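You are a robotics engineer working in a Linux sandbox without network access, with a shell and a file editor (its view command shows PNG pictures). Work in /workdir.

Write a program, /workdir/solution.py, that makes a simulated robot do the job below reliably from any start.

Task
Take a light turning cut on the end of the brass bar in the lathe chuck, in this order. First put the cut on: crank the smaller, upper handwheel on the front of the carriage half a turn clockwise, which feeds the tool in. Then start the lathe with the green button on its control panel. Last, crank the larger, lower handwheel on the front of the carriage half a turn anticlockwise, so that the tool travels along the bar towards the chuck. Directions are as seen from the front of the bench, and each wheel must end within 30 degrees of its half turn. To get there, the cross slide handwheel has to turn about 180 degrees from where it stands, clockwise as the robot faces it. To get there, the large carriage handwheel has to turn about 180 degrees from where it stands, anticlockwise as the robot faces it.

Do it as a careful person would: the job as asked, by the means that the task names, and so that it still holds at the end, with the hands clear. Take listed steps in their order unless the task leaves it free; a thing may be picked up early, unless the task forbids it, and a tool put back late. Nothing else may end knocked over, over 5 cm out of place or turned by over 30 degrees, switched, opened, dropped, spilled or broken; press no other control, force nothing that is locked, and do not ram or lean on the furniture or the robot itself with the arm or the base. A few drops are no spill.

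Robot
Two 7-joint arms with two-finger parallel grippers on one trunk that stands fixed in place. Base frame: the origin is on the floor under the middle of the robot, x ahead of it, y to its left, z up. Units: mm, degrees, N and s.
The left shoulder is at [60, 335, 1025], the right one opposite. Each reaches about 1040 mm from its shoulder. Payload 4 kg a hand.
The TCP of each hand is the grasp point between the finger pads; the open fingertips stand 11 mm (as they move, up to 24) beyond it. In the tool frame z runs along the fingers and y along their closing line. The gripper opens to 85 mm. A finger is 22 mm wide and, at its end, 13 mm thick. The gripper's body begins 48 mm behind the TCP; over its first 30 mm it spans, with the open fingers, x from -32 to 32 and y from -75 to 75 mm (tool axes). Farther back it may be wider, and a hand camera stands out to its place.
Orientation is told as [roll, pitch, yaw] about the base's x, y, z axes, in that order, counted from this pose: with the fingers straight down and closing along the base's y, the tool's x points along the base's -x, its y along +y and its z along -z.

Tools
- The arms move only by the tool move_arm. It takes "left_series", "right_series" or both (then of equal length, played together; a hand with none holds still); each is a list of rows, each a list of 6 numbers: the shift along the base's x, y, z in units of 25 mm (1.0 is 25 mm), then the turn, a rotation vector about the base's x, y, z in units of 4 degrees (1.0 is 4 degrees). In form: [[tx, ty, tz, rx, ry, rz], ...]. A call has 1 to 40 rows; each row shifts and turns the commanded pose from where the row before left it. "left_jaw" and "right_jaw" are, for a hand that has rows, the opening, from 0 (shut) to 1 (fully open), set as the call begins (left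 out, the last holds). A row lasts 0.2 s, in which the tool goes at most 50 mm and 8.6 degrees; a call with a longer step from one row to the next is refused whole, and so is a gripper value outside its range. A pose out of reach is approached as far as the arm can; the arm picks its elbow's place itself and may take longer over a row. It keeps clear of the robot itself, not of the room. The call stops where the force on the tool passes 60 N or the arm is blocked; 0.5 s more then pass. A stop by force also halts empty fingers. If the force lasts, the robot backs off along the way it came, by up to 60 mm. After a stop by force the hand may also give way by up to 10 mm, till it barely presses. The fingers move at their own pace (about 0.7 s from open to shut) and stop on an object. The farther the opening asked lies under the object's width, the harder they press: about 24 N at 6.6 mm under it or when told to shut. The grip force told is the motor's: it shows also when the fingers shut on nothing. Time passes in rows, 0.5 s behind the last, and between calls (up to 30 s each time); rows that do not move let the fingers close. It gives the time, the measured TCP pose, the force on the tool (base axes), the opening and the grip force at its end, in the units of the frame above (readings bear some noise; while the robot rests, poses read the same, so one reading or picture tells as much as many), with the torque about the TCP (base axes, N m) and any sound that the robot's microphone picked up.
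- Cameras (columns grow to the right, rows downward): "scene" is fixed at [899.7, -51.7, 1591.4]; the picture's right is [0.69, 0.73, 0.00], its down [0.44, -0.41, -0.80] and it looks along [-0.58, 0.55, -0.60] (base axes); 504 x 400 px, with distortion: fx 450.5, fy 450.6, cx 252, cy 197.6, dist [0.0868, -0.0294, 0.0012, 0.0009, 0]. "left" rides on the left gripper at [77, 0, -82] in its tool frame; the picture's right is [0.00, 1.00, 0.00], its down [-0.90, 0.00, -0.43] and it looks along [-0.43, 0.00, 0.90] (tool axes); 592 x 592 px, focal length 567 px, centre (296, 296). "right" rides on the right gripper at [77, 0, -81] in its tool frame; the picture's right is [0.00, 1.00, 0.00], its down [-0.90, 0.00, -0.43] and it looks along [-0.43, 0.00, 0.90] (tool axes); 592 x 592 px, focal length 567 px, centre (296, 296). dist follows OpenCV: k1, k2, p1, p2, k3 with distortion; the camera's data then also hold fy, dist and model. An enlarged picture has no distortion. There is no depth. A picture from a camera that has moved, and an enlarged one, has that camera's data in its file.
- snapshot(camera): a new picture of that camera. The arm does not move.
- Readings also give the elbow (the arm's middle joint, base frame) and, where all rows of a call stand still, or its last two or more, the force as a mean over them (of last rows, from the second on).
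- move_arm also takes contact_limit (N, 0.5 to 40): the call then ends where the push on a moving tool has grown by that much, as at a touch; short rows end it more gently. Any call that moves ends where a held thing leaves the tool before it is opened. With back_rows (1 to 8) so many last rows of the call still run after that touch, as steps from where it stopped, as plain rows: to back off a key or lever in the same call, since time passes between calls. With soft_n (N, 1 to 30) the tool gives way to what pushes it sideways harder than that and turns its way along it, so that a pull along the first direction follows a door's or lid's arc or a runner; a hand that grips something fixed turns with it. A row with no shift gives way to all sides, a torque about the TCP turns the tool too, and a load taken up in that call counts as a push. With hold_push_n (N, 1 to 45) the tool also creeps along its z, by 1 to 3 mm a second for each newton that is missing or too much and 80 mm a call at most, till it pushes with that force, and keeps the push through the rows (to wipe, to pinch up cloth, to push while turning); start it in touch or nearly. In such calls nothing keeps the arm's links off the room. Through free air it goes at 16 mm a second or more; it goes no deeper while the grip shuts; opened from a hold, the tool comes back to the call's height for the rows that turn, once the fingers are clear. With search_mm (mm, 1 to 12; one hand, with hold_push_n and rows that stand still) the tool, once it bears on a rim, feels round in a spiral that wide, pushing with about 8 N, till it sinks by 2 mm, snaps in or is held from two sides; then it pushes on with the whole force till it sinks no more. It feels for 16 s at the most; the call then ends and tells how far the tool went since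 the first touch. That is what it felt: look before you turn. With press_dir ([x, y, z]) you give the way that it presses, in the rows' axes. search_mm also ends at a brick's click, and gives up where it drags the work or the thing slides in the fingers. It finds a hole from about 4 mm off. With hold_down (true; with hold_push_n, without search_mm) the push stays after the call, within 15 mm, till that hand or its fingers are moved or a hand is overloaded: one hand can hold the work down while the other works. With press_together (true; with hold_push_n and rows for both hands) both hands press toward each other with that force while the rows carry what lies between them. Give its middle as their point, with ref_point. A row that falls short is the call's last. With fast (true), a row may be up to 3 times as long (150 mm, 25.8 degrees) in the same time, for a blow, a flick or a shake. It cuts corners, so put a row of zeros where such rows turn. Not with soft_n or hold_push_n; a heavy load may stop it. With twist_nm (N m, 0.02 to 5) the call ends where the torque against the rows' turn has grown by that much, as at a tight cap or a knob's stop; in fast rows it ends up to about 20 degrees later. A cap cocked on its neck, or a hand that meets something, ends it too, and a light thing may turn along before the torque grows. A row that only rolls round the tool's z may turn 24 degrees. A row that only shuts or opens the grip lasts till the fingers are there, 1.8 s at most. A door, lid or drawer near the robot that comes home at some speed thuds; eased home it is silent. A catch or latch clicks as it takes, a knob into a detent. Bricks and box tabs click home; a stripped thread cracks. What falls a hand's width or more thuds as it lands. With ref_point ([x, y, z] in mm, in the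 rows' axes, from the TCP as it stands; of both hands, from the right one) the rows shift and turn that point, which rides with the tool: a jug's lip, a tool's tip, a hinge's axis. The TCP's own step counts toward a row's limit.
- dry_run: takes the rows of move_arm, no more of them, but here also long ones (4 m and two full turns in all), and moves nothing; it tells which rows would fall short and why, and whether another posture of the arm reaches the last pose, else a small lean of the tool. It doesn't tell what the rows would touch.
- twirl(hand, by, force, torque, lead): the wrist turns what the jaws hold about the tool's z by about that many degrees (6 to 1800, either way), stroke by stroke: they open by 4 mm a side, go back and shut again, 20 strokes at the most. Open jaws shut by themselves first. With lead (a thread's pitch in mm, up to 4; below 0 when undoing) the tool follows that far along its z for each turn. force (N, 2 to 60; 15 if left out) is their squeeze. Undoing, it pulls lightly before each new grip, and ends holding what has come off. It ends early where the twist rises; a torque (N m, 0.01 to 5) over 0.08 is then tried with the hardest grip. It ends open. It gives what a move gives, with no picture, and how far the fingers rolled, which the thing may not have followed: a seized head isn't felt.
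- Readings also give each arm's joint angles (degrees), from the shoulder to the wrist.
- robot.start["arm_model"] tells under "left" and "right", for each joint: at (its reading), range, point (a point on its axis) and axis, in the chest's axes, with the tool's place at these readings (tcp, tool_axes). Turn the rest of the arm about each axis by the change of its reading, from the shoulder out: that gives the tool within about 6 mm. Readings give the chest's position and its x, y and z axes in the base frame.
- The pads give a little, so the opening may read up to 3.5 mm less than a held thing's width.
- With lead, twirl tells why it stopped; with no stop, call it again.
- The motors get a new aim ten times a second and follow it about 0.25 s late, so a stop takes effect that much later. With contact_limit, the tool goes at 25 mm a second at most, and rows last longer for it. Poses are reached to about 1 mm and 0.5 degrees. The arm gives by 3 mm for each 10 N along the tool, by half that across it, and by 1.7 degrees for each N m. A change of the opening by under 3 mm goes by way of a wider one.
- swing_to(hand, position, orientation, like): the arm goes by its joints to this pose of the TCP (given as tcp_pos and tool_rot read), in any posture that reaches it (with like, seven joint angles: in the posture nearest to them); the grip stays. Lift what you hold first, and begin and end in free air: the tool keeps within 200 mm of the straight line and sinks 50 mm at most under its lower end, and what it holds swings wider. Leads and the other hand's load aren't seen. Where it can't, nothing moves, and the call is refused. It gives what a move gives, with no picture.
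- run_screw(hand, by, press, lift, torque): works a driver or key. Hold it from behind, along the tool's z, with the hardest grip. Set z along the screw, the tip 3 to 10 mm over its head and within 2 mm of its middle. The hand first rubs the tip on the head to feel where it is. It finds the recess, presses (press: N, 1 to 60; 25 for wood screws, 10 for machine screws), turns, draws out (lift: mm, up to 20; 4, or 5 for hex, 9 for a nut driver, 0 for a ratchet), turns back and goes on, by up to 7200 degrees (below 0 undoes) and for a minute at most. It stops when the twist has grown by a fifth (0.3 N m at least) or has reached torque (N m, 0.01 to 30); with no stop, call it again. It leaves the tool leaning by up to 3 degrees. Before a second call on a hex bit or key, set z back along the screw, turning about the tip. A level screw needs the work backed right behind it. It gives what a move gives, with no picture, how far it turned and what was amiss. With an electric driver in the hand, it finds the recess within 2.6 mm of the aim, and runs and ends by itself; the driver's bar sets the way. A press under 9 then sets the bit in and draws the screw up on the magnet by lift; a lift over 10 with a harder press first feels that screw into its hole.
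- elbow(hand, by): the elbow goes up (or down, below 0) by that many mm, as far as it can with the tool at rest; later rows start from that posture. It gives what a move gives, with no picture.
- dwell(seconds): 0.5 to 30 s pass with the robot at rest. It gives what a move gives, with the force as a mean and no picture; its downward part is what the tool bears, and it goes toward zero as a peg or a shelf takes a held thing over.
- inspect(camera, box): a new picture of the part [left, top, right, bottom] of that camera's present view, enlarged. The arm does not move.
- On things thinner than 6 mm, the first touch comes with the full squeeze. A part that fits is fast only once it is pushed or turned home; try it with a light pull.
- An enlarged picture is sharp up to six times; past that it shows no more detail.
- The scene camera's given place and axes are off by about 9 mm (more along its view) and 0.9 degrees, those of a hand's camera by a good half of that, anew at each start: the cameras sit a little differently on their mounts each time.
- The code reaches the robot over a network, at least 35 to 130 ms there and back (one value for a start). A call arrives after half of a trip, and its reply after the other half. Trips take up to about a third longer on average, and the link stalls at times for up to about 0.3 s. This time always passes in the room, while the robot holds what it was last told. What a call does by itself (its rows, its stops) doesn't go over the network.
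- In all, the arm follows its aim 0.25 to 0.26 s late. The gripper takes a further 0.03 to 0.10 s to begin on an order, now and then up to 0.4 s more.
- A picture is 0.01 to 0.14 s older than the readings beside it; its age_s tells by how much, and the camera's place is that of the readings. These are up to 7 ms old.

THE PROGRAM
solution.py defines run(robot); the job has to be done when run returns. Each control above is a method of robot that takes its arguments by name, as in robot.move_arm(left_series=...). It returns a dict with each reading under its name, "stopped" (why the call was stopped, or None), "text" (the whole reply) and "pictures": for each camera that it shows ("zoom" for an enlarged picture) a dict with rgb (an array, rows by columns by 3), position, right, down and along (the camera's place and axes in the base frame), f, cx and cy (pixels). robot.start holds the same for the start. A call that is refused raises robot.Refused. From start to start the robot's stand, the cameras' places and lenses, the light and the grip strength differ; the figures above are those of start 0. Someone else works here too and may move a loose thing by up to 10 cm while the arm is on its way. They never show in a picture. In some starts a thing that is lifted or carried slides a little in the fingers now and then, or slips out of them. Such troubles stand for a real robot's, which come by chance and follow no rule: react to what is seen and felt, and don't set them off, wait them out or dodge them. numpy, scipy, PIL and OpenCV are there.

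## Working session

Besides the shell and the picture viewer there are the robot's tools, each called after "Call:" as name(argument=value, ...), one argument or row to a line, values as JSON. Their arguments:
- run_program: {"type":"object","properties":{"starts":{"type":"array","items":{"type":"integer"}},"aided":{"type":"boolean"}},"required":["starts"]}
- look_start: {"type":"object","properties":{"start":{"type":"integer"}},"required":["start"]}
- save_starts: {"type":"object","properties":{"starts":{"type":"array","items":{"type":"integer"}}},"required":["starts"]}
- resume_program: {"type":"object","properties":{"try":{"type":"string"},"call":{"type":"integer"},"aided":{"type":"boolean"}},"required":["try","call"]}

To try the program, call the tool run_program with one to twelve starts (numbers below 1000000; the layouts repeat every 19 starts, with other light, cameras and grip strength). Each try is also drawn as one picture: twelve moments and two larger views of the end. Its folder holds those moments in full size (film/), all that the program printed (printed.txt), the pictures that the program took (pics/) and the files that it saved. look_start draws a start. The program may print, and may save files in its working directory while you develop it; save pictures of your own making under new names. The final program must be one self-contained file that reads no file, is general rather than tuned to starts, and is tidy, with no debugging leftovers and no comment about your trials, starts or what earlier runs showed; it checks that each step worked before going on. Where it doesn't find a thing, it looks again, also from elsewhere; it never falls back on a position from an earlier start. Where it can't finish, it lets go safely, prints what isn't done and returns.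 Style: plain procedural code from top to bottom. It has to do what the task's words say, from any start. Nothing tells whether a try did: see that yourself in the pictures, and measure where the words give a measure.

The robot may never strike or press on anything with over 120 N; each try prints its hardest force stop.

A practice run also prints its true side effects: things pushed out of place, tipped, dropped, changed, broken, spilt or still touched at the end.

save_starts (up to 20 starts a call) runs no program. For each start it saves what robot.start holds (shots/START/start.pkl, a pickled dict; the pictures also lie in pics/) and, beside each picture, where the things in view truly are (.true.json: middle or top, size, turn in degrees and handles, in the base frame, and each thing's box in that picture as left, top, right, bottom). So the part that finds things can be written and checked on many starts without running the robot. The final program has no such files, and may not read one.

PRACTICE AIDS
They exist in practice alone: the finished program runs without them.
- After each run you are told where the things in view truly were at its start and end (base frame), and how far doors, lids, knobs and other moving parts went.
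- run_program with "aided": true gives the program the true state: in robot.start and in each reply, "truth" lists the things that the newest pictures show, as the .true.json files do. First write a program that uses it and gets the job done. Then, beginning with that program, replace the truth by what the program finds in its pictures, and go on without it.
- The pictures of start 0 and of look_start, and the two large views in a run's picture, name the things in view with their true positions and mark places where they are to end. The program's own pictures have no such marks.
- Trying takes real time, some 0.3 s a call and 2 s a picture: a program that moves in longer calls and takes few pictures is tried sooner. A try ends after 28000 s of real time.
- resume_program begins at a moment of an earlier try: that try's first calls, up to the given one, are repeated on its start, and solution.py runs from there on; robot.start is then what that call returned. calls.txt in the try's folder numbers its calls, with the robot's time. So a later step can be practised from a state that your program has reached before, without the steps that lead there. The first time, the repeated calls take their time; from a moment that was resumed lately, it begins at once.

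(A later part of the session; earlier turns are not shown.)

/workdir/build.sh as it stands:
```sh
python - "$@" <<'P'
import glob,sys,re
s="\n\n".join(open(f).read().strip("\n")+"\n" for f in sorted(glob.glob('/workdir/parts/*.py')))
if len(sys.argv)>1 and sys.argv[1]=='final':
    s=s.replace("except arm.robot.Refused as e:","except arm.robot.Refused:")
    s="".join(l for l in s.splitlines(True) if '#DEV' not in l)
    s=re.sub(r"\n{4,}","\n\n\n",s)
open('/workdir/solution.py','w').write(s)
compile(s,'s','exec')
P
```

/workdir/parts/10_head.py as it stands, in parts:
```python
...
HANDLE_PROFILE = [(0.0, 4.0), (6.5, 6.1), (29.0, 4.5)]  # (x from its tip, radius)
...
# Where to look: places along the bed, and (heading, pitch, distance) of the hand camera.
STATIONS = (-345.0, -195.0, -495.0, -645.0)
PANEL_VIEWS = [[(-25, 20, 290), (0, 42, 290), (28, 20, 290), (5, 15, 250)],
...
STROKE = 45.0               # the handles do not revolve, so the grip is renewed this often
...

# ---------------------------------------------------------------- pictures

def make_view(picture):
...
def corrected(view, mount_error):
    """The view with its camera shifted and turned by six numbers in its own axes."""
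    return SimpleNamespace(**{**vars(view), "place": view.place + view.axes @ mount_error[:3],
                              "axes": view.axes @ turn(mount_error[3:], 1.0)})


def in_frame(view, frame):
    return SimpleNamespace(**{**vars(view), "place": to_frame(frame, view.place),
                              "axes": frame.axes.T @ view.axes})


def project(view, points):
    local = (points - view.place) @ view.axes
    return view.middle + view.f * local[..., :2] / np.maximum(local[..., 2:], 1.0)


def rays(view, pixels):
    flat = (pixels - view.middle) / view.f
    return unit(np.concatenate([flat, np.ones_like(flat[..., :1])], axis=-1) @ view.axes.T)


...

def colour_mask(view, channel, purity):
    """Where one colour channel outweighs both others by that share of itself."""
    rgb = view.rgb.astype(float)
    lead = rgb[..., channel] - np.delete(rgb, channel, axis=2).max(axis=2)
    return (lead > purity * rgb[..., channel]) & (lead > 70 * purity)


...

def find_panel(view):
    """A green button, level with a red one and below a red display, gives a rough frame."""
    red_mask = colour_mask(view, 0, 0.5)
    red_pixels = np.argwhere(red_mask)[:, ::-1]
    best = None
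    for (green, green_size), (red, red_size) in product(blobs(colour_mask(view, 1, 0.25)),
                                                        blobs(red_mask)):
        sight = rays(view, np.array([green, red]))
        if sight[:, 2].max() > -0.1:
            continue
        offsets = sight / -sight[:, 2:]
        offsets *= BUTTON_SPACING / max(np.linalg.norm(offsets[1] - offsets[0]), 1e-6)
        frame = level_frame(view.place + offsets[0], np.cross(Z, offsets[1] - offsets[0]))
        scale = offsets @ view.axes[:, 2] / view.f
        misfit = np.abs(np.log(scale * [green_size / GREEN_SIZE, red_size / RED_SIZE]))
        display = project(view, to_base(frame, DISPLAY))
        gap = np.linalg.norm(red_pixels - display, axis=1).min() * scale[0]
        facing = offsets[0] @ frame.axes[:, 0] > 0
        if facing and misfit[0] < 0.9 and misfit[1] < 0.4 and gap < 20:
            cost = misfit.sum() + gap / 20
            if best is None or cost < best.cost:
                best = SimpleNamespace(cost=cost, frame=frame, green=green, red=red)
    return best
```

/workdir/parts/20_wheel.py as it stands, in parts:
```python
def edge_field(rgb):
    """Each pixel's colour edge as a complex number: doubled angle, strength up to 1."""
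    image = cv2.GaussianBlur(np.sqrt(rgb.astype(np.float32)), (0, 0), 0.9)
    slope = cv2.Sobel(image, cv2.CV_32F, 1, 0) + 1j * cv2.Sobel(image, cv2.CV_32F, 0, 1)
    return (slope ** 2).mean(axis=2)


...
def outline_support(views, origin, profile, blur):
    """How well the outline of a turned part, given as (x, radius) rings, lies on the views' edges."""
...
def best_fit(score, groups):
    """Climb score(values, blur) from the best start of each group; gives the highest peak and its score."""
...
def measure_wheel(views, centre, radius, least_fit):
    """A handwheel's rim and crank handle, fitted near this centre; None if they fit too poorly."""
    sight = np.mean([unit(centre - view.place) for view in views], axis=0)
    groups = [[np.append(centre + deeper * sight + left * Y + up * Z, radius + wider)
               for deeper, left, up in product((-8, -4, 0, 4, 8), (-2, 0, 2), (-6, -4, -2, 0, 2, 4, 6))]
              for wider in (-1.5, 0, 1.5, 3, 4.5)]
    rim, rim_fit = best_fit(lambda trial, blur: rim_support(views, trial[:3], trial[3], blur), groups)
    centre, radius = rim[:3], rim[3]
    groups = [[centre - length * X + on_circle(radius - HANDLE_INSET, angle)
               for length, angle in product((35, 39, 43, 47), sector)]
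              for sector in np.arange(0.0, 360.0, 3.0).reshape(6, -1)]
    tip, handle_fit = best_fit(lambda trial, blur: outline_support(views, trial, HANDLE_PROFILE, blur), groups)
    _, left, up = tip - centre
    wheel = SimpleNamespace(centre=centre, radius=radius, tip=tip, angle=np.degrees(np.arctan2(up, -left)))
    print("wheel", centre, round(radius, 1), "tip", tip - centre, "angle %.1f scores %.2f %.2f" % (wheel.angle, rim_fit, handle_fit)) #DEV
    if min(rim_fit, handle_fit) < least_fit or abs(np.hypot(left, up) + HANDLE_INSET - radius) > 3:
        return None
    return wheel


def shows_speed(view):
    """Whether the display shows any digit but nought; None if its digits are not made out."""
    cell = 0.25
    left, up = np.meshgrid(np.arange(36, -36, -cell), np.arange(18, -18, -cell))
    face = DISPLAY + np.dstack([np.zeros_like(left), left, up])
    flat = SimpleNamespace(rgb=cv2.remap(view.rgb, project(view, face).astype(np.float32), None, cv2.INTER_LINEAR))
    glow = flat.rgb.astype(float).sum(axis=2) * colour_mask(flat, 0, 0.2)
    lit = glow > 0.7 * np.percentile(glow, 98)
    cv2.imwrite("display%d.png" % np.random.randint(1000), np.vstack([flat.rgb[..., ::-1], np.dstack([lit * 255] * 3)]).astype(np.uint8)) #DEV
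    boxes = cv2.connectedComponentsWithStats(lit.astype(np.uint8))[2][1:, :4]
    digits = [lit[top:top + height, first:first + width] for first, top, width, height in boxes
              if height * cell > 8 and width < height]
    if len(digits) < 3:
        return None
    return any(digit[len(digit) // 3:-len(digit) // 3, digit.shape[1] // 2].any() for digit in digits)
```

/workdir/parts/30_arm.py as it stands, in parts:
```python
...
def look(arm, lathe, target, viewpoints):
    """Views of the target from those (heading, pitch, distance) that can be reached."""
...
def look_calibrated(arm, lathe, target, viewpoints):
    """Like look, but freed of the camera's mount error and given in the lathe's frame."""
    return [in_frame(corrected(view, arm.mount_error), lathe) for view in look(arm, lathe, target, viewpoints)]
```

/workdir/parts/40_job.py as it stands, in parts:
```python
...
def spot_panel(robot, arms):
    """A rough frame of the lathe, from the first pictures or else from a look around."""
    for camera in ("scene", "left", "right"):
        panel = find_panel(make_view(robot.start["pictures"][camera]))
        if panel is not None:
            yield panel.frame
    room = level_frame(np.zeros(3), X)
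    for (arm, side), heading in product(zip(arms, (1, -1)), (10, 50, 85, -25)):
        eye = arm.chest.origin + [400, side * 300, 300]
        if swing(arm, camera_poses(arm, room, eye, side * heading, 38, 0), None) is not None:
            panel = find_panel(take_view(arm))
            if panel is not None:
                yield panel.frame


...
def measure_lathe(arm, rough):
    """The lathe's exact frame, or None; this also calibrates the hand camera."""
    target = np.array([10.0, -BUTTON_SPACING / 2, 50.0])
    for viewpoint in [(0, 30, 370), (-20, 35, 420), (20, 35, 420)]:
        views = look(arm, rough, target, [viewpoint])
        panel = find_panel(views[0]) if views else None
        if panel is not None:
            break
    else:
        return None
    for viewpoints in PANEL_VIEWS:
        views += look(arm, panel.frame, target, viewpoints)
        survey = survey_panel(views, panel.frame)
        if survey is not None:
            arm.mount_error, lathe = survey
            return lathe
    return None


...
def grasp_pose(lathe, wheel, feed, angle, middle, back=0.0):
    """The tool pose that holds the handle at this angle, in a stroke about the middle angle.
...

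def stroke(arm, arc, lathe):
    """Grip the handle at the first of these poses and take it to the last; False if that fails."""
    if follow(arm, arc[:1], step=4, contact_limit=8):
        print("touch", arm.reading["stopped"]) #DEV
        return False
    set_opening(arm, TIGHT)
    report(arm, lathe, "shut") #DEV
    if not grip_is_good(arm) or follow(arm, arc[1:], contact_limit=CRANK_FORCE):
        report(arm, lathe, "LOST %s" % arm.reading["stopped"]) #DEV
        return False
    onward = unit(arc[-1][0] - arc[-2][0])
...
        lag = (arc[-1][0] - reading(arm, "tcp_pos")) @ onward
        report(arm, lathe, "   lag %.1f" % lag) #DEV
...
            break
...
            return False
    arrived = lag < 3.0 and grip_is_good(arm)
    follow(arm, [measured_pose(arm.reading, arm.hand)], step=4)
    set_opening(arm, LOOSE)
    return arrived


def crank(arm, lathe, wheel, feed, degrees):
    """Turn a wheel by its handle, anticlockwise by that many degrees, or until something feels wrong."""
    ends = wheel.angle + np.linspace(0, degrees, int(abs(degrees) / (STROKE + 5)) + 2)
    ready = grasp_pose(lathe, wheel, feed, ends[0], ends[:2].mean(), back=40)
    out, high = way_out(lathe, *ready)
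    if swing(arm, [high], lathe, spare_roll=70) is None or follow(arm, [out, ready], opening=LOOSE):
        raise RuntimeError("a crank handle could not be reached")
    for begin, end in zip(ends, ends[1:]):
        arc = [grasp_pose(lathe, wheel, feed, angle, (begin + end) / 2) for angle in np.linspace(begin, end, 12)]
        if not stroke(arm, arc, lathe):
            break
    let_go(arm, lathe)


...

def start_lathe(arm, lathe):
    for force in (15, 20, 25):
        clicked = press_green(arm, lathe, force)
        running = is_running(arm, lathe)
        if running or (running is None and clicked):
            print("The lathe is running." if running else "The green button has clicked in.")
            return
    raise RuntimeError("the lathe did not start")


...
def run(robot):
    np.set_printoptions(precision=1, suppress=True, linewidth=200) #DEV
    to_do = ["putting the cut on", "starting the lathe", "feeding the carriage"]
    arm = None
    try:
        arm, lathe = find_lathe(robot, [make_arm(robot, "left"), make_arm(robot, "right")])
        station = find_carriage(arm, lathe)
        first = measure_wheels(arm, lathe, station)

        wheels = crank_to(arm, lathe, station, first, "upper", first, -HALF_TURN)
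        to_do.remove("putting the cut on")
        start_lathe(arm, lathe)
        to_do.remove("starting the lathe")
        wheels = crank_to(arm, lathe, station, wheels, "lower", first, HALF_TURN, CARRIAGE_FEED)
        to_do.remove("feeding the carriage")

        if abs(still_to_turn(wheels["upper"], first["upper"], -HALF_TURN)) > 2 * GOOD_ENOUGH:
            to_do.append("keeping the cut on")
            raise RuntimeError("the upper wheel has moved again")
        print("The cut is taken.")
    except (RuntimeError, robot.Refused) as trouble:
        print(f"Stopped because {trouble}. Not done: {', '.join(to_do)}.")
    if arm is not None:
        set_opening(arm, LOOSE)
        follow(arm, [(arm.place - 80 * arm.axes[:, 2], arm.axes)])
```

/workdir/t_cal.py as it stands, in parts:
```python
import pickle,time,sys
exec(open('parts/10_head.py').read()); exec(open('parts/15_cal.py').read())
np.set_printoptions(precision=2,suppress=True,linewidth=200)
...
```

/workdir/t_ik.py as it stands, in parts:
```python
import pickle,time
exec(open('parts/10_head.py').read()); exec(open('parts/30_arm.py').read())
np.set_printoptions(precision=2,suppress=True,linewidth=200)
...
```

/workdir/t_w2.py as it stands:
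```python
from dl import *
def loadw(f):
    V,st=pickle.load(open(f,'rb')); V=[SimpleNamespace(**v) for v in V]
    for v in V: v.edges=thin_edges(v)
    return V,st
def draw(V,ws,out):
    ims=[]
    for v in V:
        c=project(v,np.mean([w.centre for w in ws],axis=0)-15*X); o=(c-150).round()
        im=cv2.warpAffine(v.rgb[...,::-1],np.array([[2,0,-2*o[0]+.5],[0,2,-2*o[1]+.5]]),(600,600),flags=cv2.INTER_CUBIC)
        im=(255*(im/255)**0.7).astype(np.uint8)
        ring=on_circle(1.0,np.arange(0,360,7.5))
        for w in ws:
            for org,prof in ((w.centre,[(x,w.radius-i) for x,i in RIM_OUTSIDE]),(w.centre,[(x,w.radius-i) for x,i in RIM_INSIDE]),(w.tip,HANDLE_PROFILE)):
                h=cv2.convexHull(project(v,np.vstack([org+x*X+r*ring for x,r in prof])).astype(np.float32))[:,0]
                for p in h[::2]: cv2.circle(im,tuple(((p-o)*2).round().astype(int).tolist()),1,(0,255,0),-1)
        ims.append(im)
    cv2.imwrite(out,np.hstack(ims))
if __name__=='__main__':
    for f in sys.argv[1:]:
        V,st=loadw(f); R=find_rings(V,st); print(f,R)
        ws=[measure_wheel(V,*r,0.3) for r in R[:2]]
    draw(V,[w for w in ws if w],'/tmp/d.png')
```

```bash
cd /workdir && python - <<'E'
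p='parts/20_wheel.py'
s=open(p).read()
s=s.replace("for wider in (-1.5, 0, 1.5, 3, 4.5)]","for wider in np.arange(-1.5, 10.0, 1.5)]")
open(p,'w').write(s)
p='parts/10_head.py'
s=open(p).read()
s=s.replace("STATIONS = (-345.0, -195.0, -495.0, -645.0)","STATIONS = (-350.0, -250.0, -450.0, -150.0, -550.0, -650.0)")
open(p,'w').write(s)
p='parts/40_job.py'
s=open(p).read()
s=s.replace("arm.place - 80 * arm.axes[:, 2]","arm.place - 60 * arm.axes[:, 2]")
open(p,'w').write(s)
E
python t_w2.py runs/014_start13/w257.pkl runs/014_start28/w261.pkl | grep wheel; sh build.sh final; python -m pyflakes solution.py 2>&1 | head; awk 'length>110{print FILENAME":"FNR": "length}' solution.py; sed -n 1,62p solution.py
```

```text
wheel [ -35.5 -340.6   65.5] 29.9 tip [-39.1  24.    1.7] angle 175.9 scores 0.64 0.61
wheel [  -1.7 -327.3  -14.7] 39.8 tip [-44.3   0.3 -33.8] angle -90.4 scores 0.57 0.76
wheel [ -35.8 -340.4   65.3] 29.9 tip [-39.   24.1  -1.8] angle -175.8 scores 0.65 0.70
wheel [  -2.1 -327.4  -14.8] 39.8 tip [-44.4  -1.1 -33.9] angle -88.1 scores 0.56 0.75
python3.13: No module named pyflakes
solution.py:348: 111
solution.py:361: 115
solution.py:563: 111
solution.py:711: 113
"""Take a light turning cut: put the cut on, start the lathe, feed the carriage.

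The hand camera is calibrated on the control panel, which also gives the lathe's
frame: x into the lathe, y to the left as seen from the front, z up, with its
origin on the face of the green button. Units are mm, degrees and N.
"""
from itertools import combinations, product
from types import SimpleNamespace

import cv2
import numpy as np
from scipy.ndimage import gaussian_filter, map_coordinates
from scipy.optimize import least_squares, minimize
from scipy.spatial.transform import Rotation

X, Y, Z = np.eye(3)
FINGERS_DOWN = np.diag([-1.0, 1.0, -1.0])
STILL = [0.0] * 6

# The gripper.
FULL_OPENING = 85.0
FINGERTIP = 24.0            # shut fingertips beyond the TCP
FINGER_HALF_WIDTH = 11.0

# The build of the lathe.
BUTTON_SPACING = 80.0       # the red button is this far to the right of the green one
GREEN_SIZE, RED_SIZE = 17.0, 22.0
BUTTON_TRAVEL = 5.0
BUTTON_BODY = 7.0           # from the face of a button to the middle of what is seen of it
DISPLAY = np.array([15.0, -41.0, 114.0])    # the speed display, from the green button
CRANK_REACH = 80.0          # the cranks stand out at most this far in front of the buttons
HEADSTOCK_TOP = 210.0       # above the buttons
RIM_OUTSIDE = [(-4.3, 0.7), (0.0, 0.0), (4.3, 0.9)]     # (x, inset from a wheel's radius)
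RIM_INSIDE = [(-1.5, 7.8)]
HANDLE_INSET = 5.7          # of a crank handle from its wheel's edge
HANDLE_PROFILE = [(0.0, 4.0), (6.5, 6.1), (29.0, 4.5)]  # (x from its tip, radius)

CARRIAGE_FEED = 20.0        # to the left, for each anticlockwise turn of the large wheel

# Where to look: places along the bed, and (heading, pitch, distance) of the hand camera.
STATIONS = (-350.0, -250.0, -450.0, -150.0, -550.0, -650.0)
PANEL_VIEWS = [[(-25, 20, 290), (0, 42, 290), (28, 20, 290), (5, 15, 250)],
               [(-12, 32, 270), (18, 35, 270), (-35, 28, 310)]]
WIDE_VIEWS = [(0, 25, 340), (-28, 25, 300)]
DISPLAY_VIEWS = [(0, 20, 290), (20, 30, 310), (-20, 30, 310)]
WHEEL_VIEWS = [[(-28, 25, 270), (0, 38, 280), (28, 22, 270)],
               [(0, 15, 250), (-15, 32, 310), (18, 32, 310)]]
WHEEL_FITS = (0.48, 0.3)    # how well the outlines must fit after each of these rounds
BLURS = (2.5, 1.0)          # px

# Cranking.
HALF_TURN = 180.0
GOOD_ENOUGH = 10.0          # degrees off the half turn
STROKE = 45.0               # the handles do not revolve, so the grip is renewed this often
LOOSE, TIGHT = 26.0, 5.0    # openings round a handle
GRIP_DEPTH = 14.5           # the thick part of a handle lies this far beyond the TCP
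CRANK_FORCE = 25.0          # a wheel that needs more is not forced


# ---------------------------------------------------------------- geometry

def unit(vectors):
```

```bash
cd /workdir && python - <<'E'
def sub(p,*pairs):
    s=open(p).read()
    for a,b in pairs:
        assert a in s,(p,a)
        s=s.replace(a,b)
    open(p,'w').write(s)
sub('parts/10_head.py',
 ('''(x from its tip, radius)

CARRIAGE_FEED''','''(x from its tip, radius)
CARRIAGE_FEED'''),
 ('''STROKE = 45.0               # the handles do not revolve, so the grip is renewed this often''',
  '''LONGEST_STROKE = 50.0       # the handles do not revolve, so the grip is renewed this often'''),
 ('''BLURS = (2.5, 1.0)          # px''','''BLURS = (2.5, 1.0)          # px, for the coarse and the fine fit of an outline'''),
 ('''# ---------------------------------------------------------------- pictures
''','''# ---------------------------------------------------------------- pictures
'''),
 ('''def find_panel(view):''','''# ---------------------------------------------------------------- seeing the control panel

def find_panel(view):'''),
 ("SimpleNamespace(cost=cost, frame=frame, green=green, red=red)","SimpleNamespace(cost=cost, frame=frame, green=green)"))
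s=open('parts/20_wheel.py').read()
a=s.index("def shows_speed"); speed=s[a:]; s=s[:a].rstrip("\n")+"\n"
s=s.replace("def edge_field(rgb):","# ---------------------------------------------------------------- seeing the handwheels\n\ndef edge_field(rgb):")
s=s.replace('''    wheel = SimpleNamespace(centre=centre, radius=radius, tip=tip, angle=np.degrees(np.arctan2(up, -left)))
''','''    angle = np.degrees(np.arctan2(up, -left))
''').replace("% (wheel.angle, rim_fit","% (angle, rim_fit").replace('''        return None
    return wheel
''','''        return None
    return SimpleNamespace(centre=centre, radius=radius, tip=tip, angle=angle)
''')
s=s.replace('''    tip, handle_fit = best_fit(lambda trial, blur: outline_support(views, trial, HANDLE_PROFILE, blur), groups)
''','''    tip, handle_fit = best_fit(lambda trial, blur: outline_support(views, trial, HANDLE_PROFILE, blur),
                               groups)
''')
open('parts/20_wheel.py','w').write(s)
speed=speed.replace('''    flat = SimpleNamespace(rgb=cv2.remap(view.rgb, project(view, face).astype(np.float32), None, cv2.INTER_LINEAR))
    glow = flat.rgb.astype(float).sum(axis=2) * colour_mask(flat, 0, 0.2)
''','''    flat = cv2.remap(view.rgb, project(view, face).astype(np.float32), None, cv2.INTER_LINEAR)
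    glow = flat.astype(float).sum(axis=2) * colour_mask(flat, 0, 0.2)
''').replace("flat.rgb[...","flat[...").replace('''    return any(digit[len(digit) // 3''','''    # A nought alone is dark all down the middle of its hole.
    return any(digit[len(digit) // 3''')
s=open('parts/15_cal.py').read().rstrip("\n")+"\n\n\n"+speed
open('parts/15_cal.py','w').write(s)
sub('parts/10_head.py',
 ('''def colour_mask(view, channel, purity):''','''def colour_mask(rgb, channel, purity):'''),
 ("    rgb = view.rgb.astype(float)\n","    rgb = rgb.astype(float)\n"),
 ("colour_mask(view, 0, 0.5)","colour_mask(view.rgb, 0, 0.5)"),("colour_mask(view, 1, 0.25)","colour_mask(view.rgb, 1, 0.25)"))
sub('parts/30_arm.py',
 ('''    return [in_frame(corrected(view, arm.mount_error), lathe) for view in look(arm, lathe, target, viewpoints)]''',
  '''    views = look(arm, lathe, target, viewpoints)
    return [in_frame(corrected(view, arm.mount_error), lathe) for view in views]'''))
sub('parts/40_job.py',
 ("int(abs(degrees) / (STROKE + 5)) + 2","int(abs(degrees) / LONGEST_STROKE) + 2"),
 ('''        arc = [grasp_pose(lathe, wheel, feed, angle, (begin + end) / 2) for angle in np.linspace(begin, end, 12)]
        if not stroke(arm, arc, lathe):
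''','''        middle = (begin + end) / 2
        arc = [grasp_pose(lathe, wheel, feed, angle, middle) for angle in np.linspace(begin, end, 12)]
        arm.lathe = lathe #DEV
        if not stroke(arm, arc):
'''),
 ("def stroke(arm, arc, lathe):\n    \"\"\"Grip the handle at the first of these poses and take it to the last; False if that fails.\"\"\"\n",
  "def stroke(arm, arc):\n    \"\"\"Grip the handle at the first of these poses and take it to the last; False if that fails.\"\"\"\n    lathe = arm.lathe #DEV\n"),
 ('''    """A rough frame of the lathe, from the first pictures or else from a look around."""''',
  '''    """Rough frames of the lathe, one by one: from the first pictures, then from a look around."""'''),
 ("def start_lathe(arm, lathe):\n","def start_lathe(arm, lathe):\n    \"\"\"Press the green button, more firmly if need be, until the lathe runs.\"\"\"\n"),
 ("    return None\n\n\ndef start_lathe","    return None\n\n\ndef start_lathe"))
E
sh build.sh final; awk 'length>110{print FILENAME":"FNR": "length}' solution.py; wc -l solution.py; grep -n "DEV\|print" solution.py; python - <<'E'
import ast,re
s=open('/workdir/solution.py').read(); t=ast.parse(s)
names=[n.name for n in t.body if isinstance(n,ast.FunctionDef)]+[x.id for n in t.body if isinstance(n,ast.Assign) for tt in n.targets for x in ast.walk(tt) if isinstance(x,ast.Name)]
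print([n for n in names if len(re.findall(r'\b'+n+r'\b',s))<2])
E
sed -n '/^def look(/,$p' solution.py
```

```text
811 solution.py
735:        print(f"The {name} wheel has turned {abs(degrees - left):.0f} degrees.")
781:            print("The lathe is running." if running else "The green button has clicked in.")
806:        print("The cut is taken.")
808:        print(f"Stopped because {trouble}. Not done: {', '.join(to_do)}.")
[]
def look(arm, lathe, target, viewpoints):
    """Views of the target from those (heading, pitch, distance) that can be reached."""
    views = []
    for viewpoint in viewpoints:
        if swing(arm, camera_poses(arm, lathe, target, *viewpoint), lathe) is not None:
            set_opening(arm, FULL_OPENING)
            views.append(take_view(arm))
    return views


def look_calibrated(arm, lathe, target, viewpoints):
    """Like look, but freed of the camera's mount error and given in the lathe's frame."""
    views = look(arm, lathe, target, viewpoints)
    return [in_frame(corrected(view, arm.mount_error), lathe) for view in views]


# ---------------------------------------------------------------- finding the lathe

def spot_panel(robot, arms):
    """Rough frames of the lathe, one by one: from the first pictures, then from a look around."""
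    for camera in ("scene", "left", "right"):
        panel = find_panel(make_view(robot.start["pictures"][camera]))
        if panel is not None:
            yield panel.frame
    room = level_frame(np.zeros(3), X)
    for (arm, side), heading in product(zip(arms, (1, -1)), (10, 50, 85, -25)):
        eye = arm.chest.origin + [400, side * 300, 300]
        if swing(arm, camera_poses(arm, room, eye, side * heading, 38, 0), None) is not None:
            panel = find_panel(take_view(arm))
            if panel is not None:
                yield panel.frame


def make_way(arm, side):
    """Put the idle hand out to its own side, clear of the working arm."""
    if follow(arm, [(np.array([300.0, side * 420.0, arm.place[2]]), arm.axes)]):
        raise RuntimeError("the idle arm could not make way")


def measure_lathe(arm, rough):
    """The lathe's exact frame, or None; this also calibrates the hand camera."""
    target = np.array([10.0, -BUTTON_SPACING / 2, 50.0])
    for viewpoint in [(0, 30, 370), (-20, 35, 420), (20, 35, 420)]:
        views = look(arm, rough, target, [viewpoint])
        panel = find_panel(views[0]) if views else None
        if panel is not None:
            break
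    else:
        return None
    for viewpoints in PANEL_VIEWS:
        views += look(arm, panel.frame, target, viewpoints)
        survey = survey_panel(views, panel.frame)
        if survey is not None:
            arm.mount_error, lathe = survey
            return lathe
    return None


def find_lathe(robot, arms):
    """The arm that is to work and the lathe's frame."""
    for rough in spot_panel(robot, arms):
        side = 1 if to_frame(arms[0].chest, rough.origin)[1] > 0 else -1
        arm, idle = arms[::side]
        make_way(idle, -side)
        lathe = measure_lathe(arm, rough)
        if lathe is not None:
            return arm, lathe
    raise RuntimeError("the lathe's control panel was not found")


def find_carriage(arm, lathe):
    """The place along the bed where the two handwheels are."""
    for station in STATIONS:
        views = look_calibrated(arm, lathe, np.array([-25.0, station, 30.0]), WIDE_VIEWS)
        rings = find_rings(views, station)[:2] if views else []
        if len(rings) == 2 and abs(rings[0][0][1] - rings[1][0][1]) < 80:
            return (rings[0][0][1] + rings[1][0][1]) / 2
    raise RuntimeError("the carriage was not found")


def measure_wheels(arm, lathe, station):
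    """The smaller, upper handwheel and the larger, lower one, as they stand now."""
    views = []
    for viewpoints, least_fit in zip(WHEEL_VIEWS, WHEEL_FITS):
        views += look_calibrated(arm, lathe, np.array([-25.0, station, 30.0]), viewpoints)
        for view in views:
            view.edges = thin_edges(view)
        rings = find_rings(views, station)[:2] if len(views) > 1 else []
        wheels = [measure_wheel(views, centre, radius, least_fit)
                  for centre, radius in sorted(rings, key=lambda ring: -ring[0][2])]
        if len(wheels) == 2 and all(wheels) and wheels[0].radius < wheels[1].radius:
            return {"upper": wheels[0], "lower": wheels[1]}
    raise RuntimeError("the handwheels could not be measured")


# ---------------------------------------------------------------- cranking

def grasp_pose(lathe, wheel, feed, angle, middle, back=0.0):
    """The tool pose that holds the handle at this angle, in a stroke about the middle angle.

    At the bottom of the circle the hand tilts down and rides high, to clear the chip tray;
    at the top it is level and rides low. At the sides it rolls along with the handle.
    """
    sine = np.sin(np.radians(middle))
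    axes = turn(-X, (angle - middle) * (1 - sine ** 2)) @ pointing(min(15 - 14 * sine, 26))
    throw = np.linalg.norm((wheel.tip - wheel.centre)[1:])
    hub = np.array([wheel.tip[0] + HANDLE_PROFILE[1][0], wheel.centre[1], wheel.centre[2]])
    handle = hub + on_circle(throw, np.array(angle)) + feed * (angle - wheel.angle) / 360 * Y
    return pose_in(lathe, handle - 3 * sine * Z - (GRIP_DEPTH + back) * axes[:, 2], axes)


def way_out(lathe, place, axes):
    """The poses that lead from this one straight out in front of the cranks, and then up."""
    inward, left, height = to_frame(lathe, place)
    inward = min(inward, -CRANK_REACH - 40)
    return [(to_base(lathe, np.array([inward, left, height])), axes),
            pose_in(lathe, np.array([inward - 10, left, max(height, 70)]), pointing(20))]


def let_go(arm, lathe):
    """Open the fingers a little and draw the hand out to the front."""
    set_opening(arm, LOOSE)
    drawn_back = (arm.place - 40 * arm.axes[:, 2], arm.axes)
    if follow(arm, [drawn_back] + way_out(lathe, *drawn_back)):
        raise RuntimeError("the hand could not be drawn clear")


def grip_is_good(arm):
    """Whether the fingers hold something as thick as a handle, without straining."""
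    return (abs(reading(arm, "gripper_width") - 2 * HANDLE_PROFILE[1][1]) < 4
            and np.linalg.norm(reading(arm, "ft_force")) < CRANK_FORCE)


def stroke(arm, arc):
    """Grip the handle at the first of these poses and take it to the last; False if that fails."""
    if follow(arm, arc[:1], step=4, contact_limit=8):
        return False
    set_opening(arm, TIGHT)
    if not grip_is_good(arm) or follow(arm, arc[1:], contact_limit=CRANK_FORCE):
        return False
    onward = unit(arc[-1][0] - arc[-2][0])
    for _ in range(5):      # the arm gives under the load, so it is aimed further until it is there
        lag = (arc[-1][0] - reading(arm, "tcp_pos")) @ onward
        if lag < 1.2 or not grip_is_good(arm):
            break
        if follow(arm, [(arm.place + 0.8 * lag * onward, arm.axes)], step=3, contact_limit=CRANK_FORCE):
            return False
    arrived = lag < 3.0 and grip_is_good(arm)
    follow(arm, [measured_pose(arm.reading, arm.hand)], step=4)
    set_opening(arm, LOOSE)
    return arrived


def crank(arm, lathe, wheel, feed, degrees):
    """Turn a wheel by its handle, anticlockwise by that many degrees, or until something feels wrong."""
    ends = wheel.angle + np.linspace(0, degrees, int(abs(degrees) / LONGEST_STROKE) + 2)
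    ready = grasp_pose(lathe, wheel, feed, ends[0], ends[:2].mean(), back=40)
    out, high = way_out(lathe, *ready)
    if swing(arm, [high], lathe, spare_roll=70) is None or follow(arm, [out, ready], opening=LOOSE):
        raise RuntimeError("a crank handle could not be reached")
    for begin, end in zip(ends, ends[1:]):
        middle = (begin + end) / 2
        arc = [grasp_pose(lathe, wheel, feed, angle, middle) for angle in np.linspace(begin, end, 12)]
        if not stroke(arm, arc):
            break
    let_go(arm, lathe)


def still_to_turn(wheel, first, degrees):
    """What is left of a turn by that many degrees from where the wheel first stood."""
    return degrees / 2 - wrapped(wheel.angle - first.angle - degrees / 2)


def crank_to(arm, lathe, station, wheels, name, first, degrees, feed=0.0):
    """Crank a wheel until the pictures show it turned that far; gives both wheels as last measured."""
    for _ in range(5):
        crank(arm, lathe, wheels[name], feed, still_to_turn(wheels[name], first[name], degrees))
        wheels = measure_wheels(arm, lathe, station)
        left = still_to_turn(wheels[name], first[name], degrees)
        print(f"The {name} wheel has turned {abs(degrees - left):.0f} degrees.")
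        if abs(left) < GOOD_ENOUGH:
            return wheels
    raise RuntimeError(f"the {name} wheel is still {abs(left):.0f} degrees off its half turn")


# ---------------------------------------------------------------- starting the lathe

def press_poses(lathe, inward, back=0.0):
    """Tool poses that put the leading edge of the shut fingertips this far into the green button."""
    poses = []
    for tilt, roll in [(25, 0), (35, 0), (45, 0), (50, 180)]:
        edge = pointing(tilt) @ [FINGER_HALF_WIDTH, 0, FINGERTIP + back]
        poses.append(pose_in(lathe, inward * X - edge, pointing(tilt) @ turn(Z, roll)))
    return poses


def press_green(arm, lathe, force):
    """Press the green button with the shut fingers, up to this force; gives whether it clicked."""
    clear, near = press_poses(lathe, -10, back=110), press_poses(lathe, -10)
    way = swing(arm, clear, lathe)
    if way is None or follow(arm, [near[way]], step=15, opening=0):
        raise RuntimeError("the green button could not be reached")
    follow(arm, [press_poses(lathe, BUTTON_TRAVEL + 10)[way]], step=1.5, contact_limit=force)
    clicked = "click" in arm.reading["text"]
    if follow(arm, [near[way], clear[way]], step=15):
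        raise RuntimeError("the hand could not be drawn clear")
    return clicked


def is_running(arm, lathe):
    """Whether the display shows a speed; None if it cannot be read from anywhere."""
    for viewpoint in DISPLAY_VIEWS:
        for view in look_calibrated(arm, lathe, DISPLAY, [viewpoint]):
            running = shows_speed(view)
            if running is not None:
                return running
    return None


def start_lathe(arm, lathe):
    """Press the green button, more firmly if need be, until the lathe runs."""
    for force in (15, 20, 25):
        clicked = press_green(arm, lathe, force)
        running = is_running(arm, lathe)
        if running or (running is None and clicked):
            print("The lathe is running." if running else "The green button has clicked in.")
            return
    raise RuntimeError("the lathe did not start")


# ---------------------------------------------------------------- the job

def run(robot):
    to_do = ["putting the cut on", "starting the lathe", "feeding the carriage"]
    arm = None
    try:
        arm, lathe = find_lathe(robot, [make_arm(robot, "left"), make_arm(robot, "right")])
        station = find_carriage(arm, lathe)
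        first = measure_wheels(arm, lathe, station)

        wheels = crank_to(arm, lathe, station, first, "upper", first, -HALF_TURN)
        to_do.remove("putting the cut on")
        start_lathe(arm, lathe)
        to_do.remove("starting the lathe")
        wheels = crank_to(arm, lathe, station, wheels, "lower", first, HALF_TURN, CARRIAGE_FEED)
        to_do.remove("feeding the carriage")

        if abs(still_to_turn(wheels["upper"], first["upper"], -HALF_TURN)) > 2 * GOOD_ENOUGH:
            to_do.append("keeping the cut on")
            raise RuntimeError("the upper wheel has moved again")
        print("The cut is taken.")
    except (RuntimeError, robot.Refused) as trouble:
        print(f"Stopped because {trouble}. Not done: {', '.join(to_do)}.")
    if arm is not None:
        set_opening(arm, LOOSE)
        follow(arm, [(arm.place - 60 * arm.axes[:, 2], arm.axes)])
```

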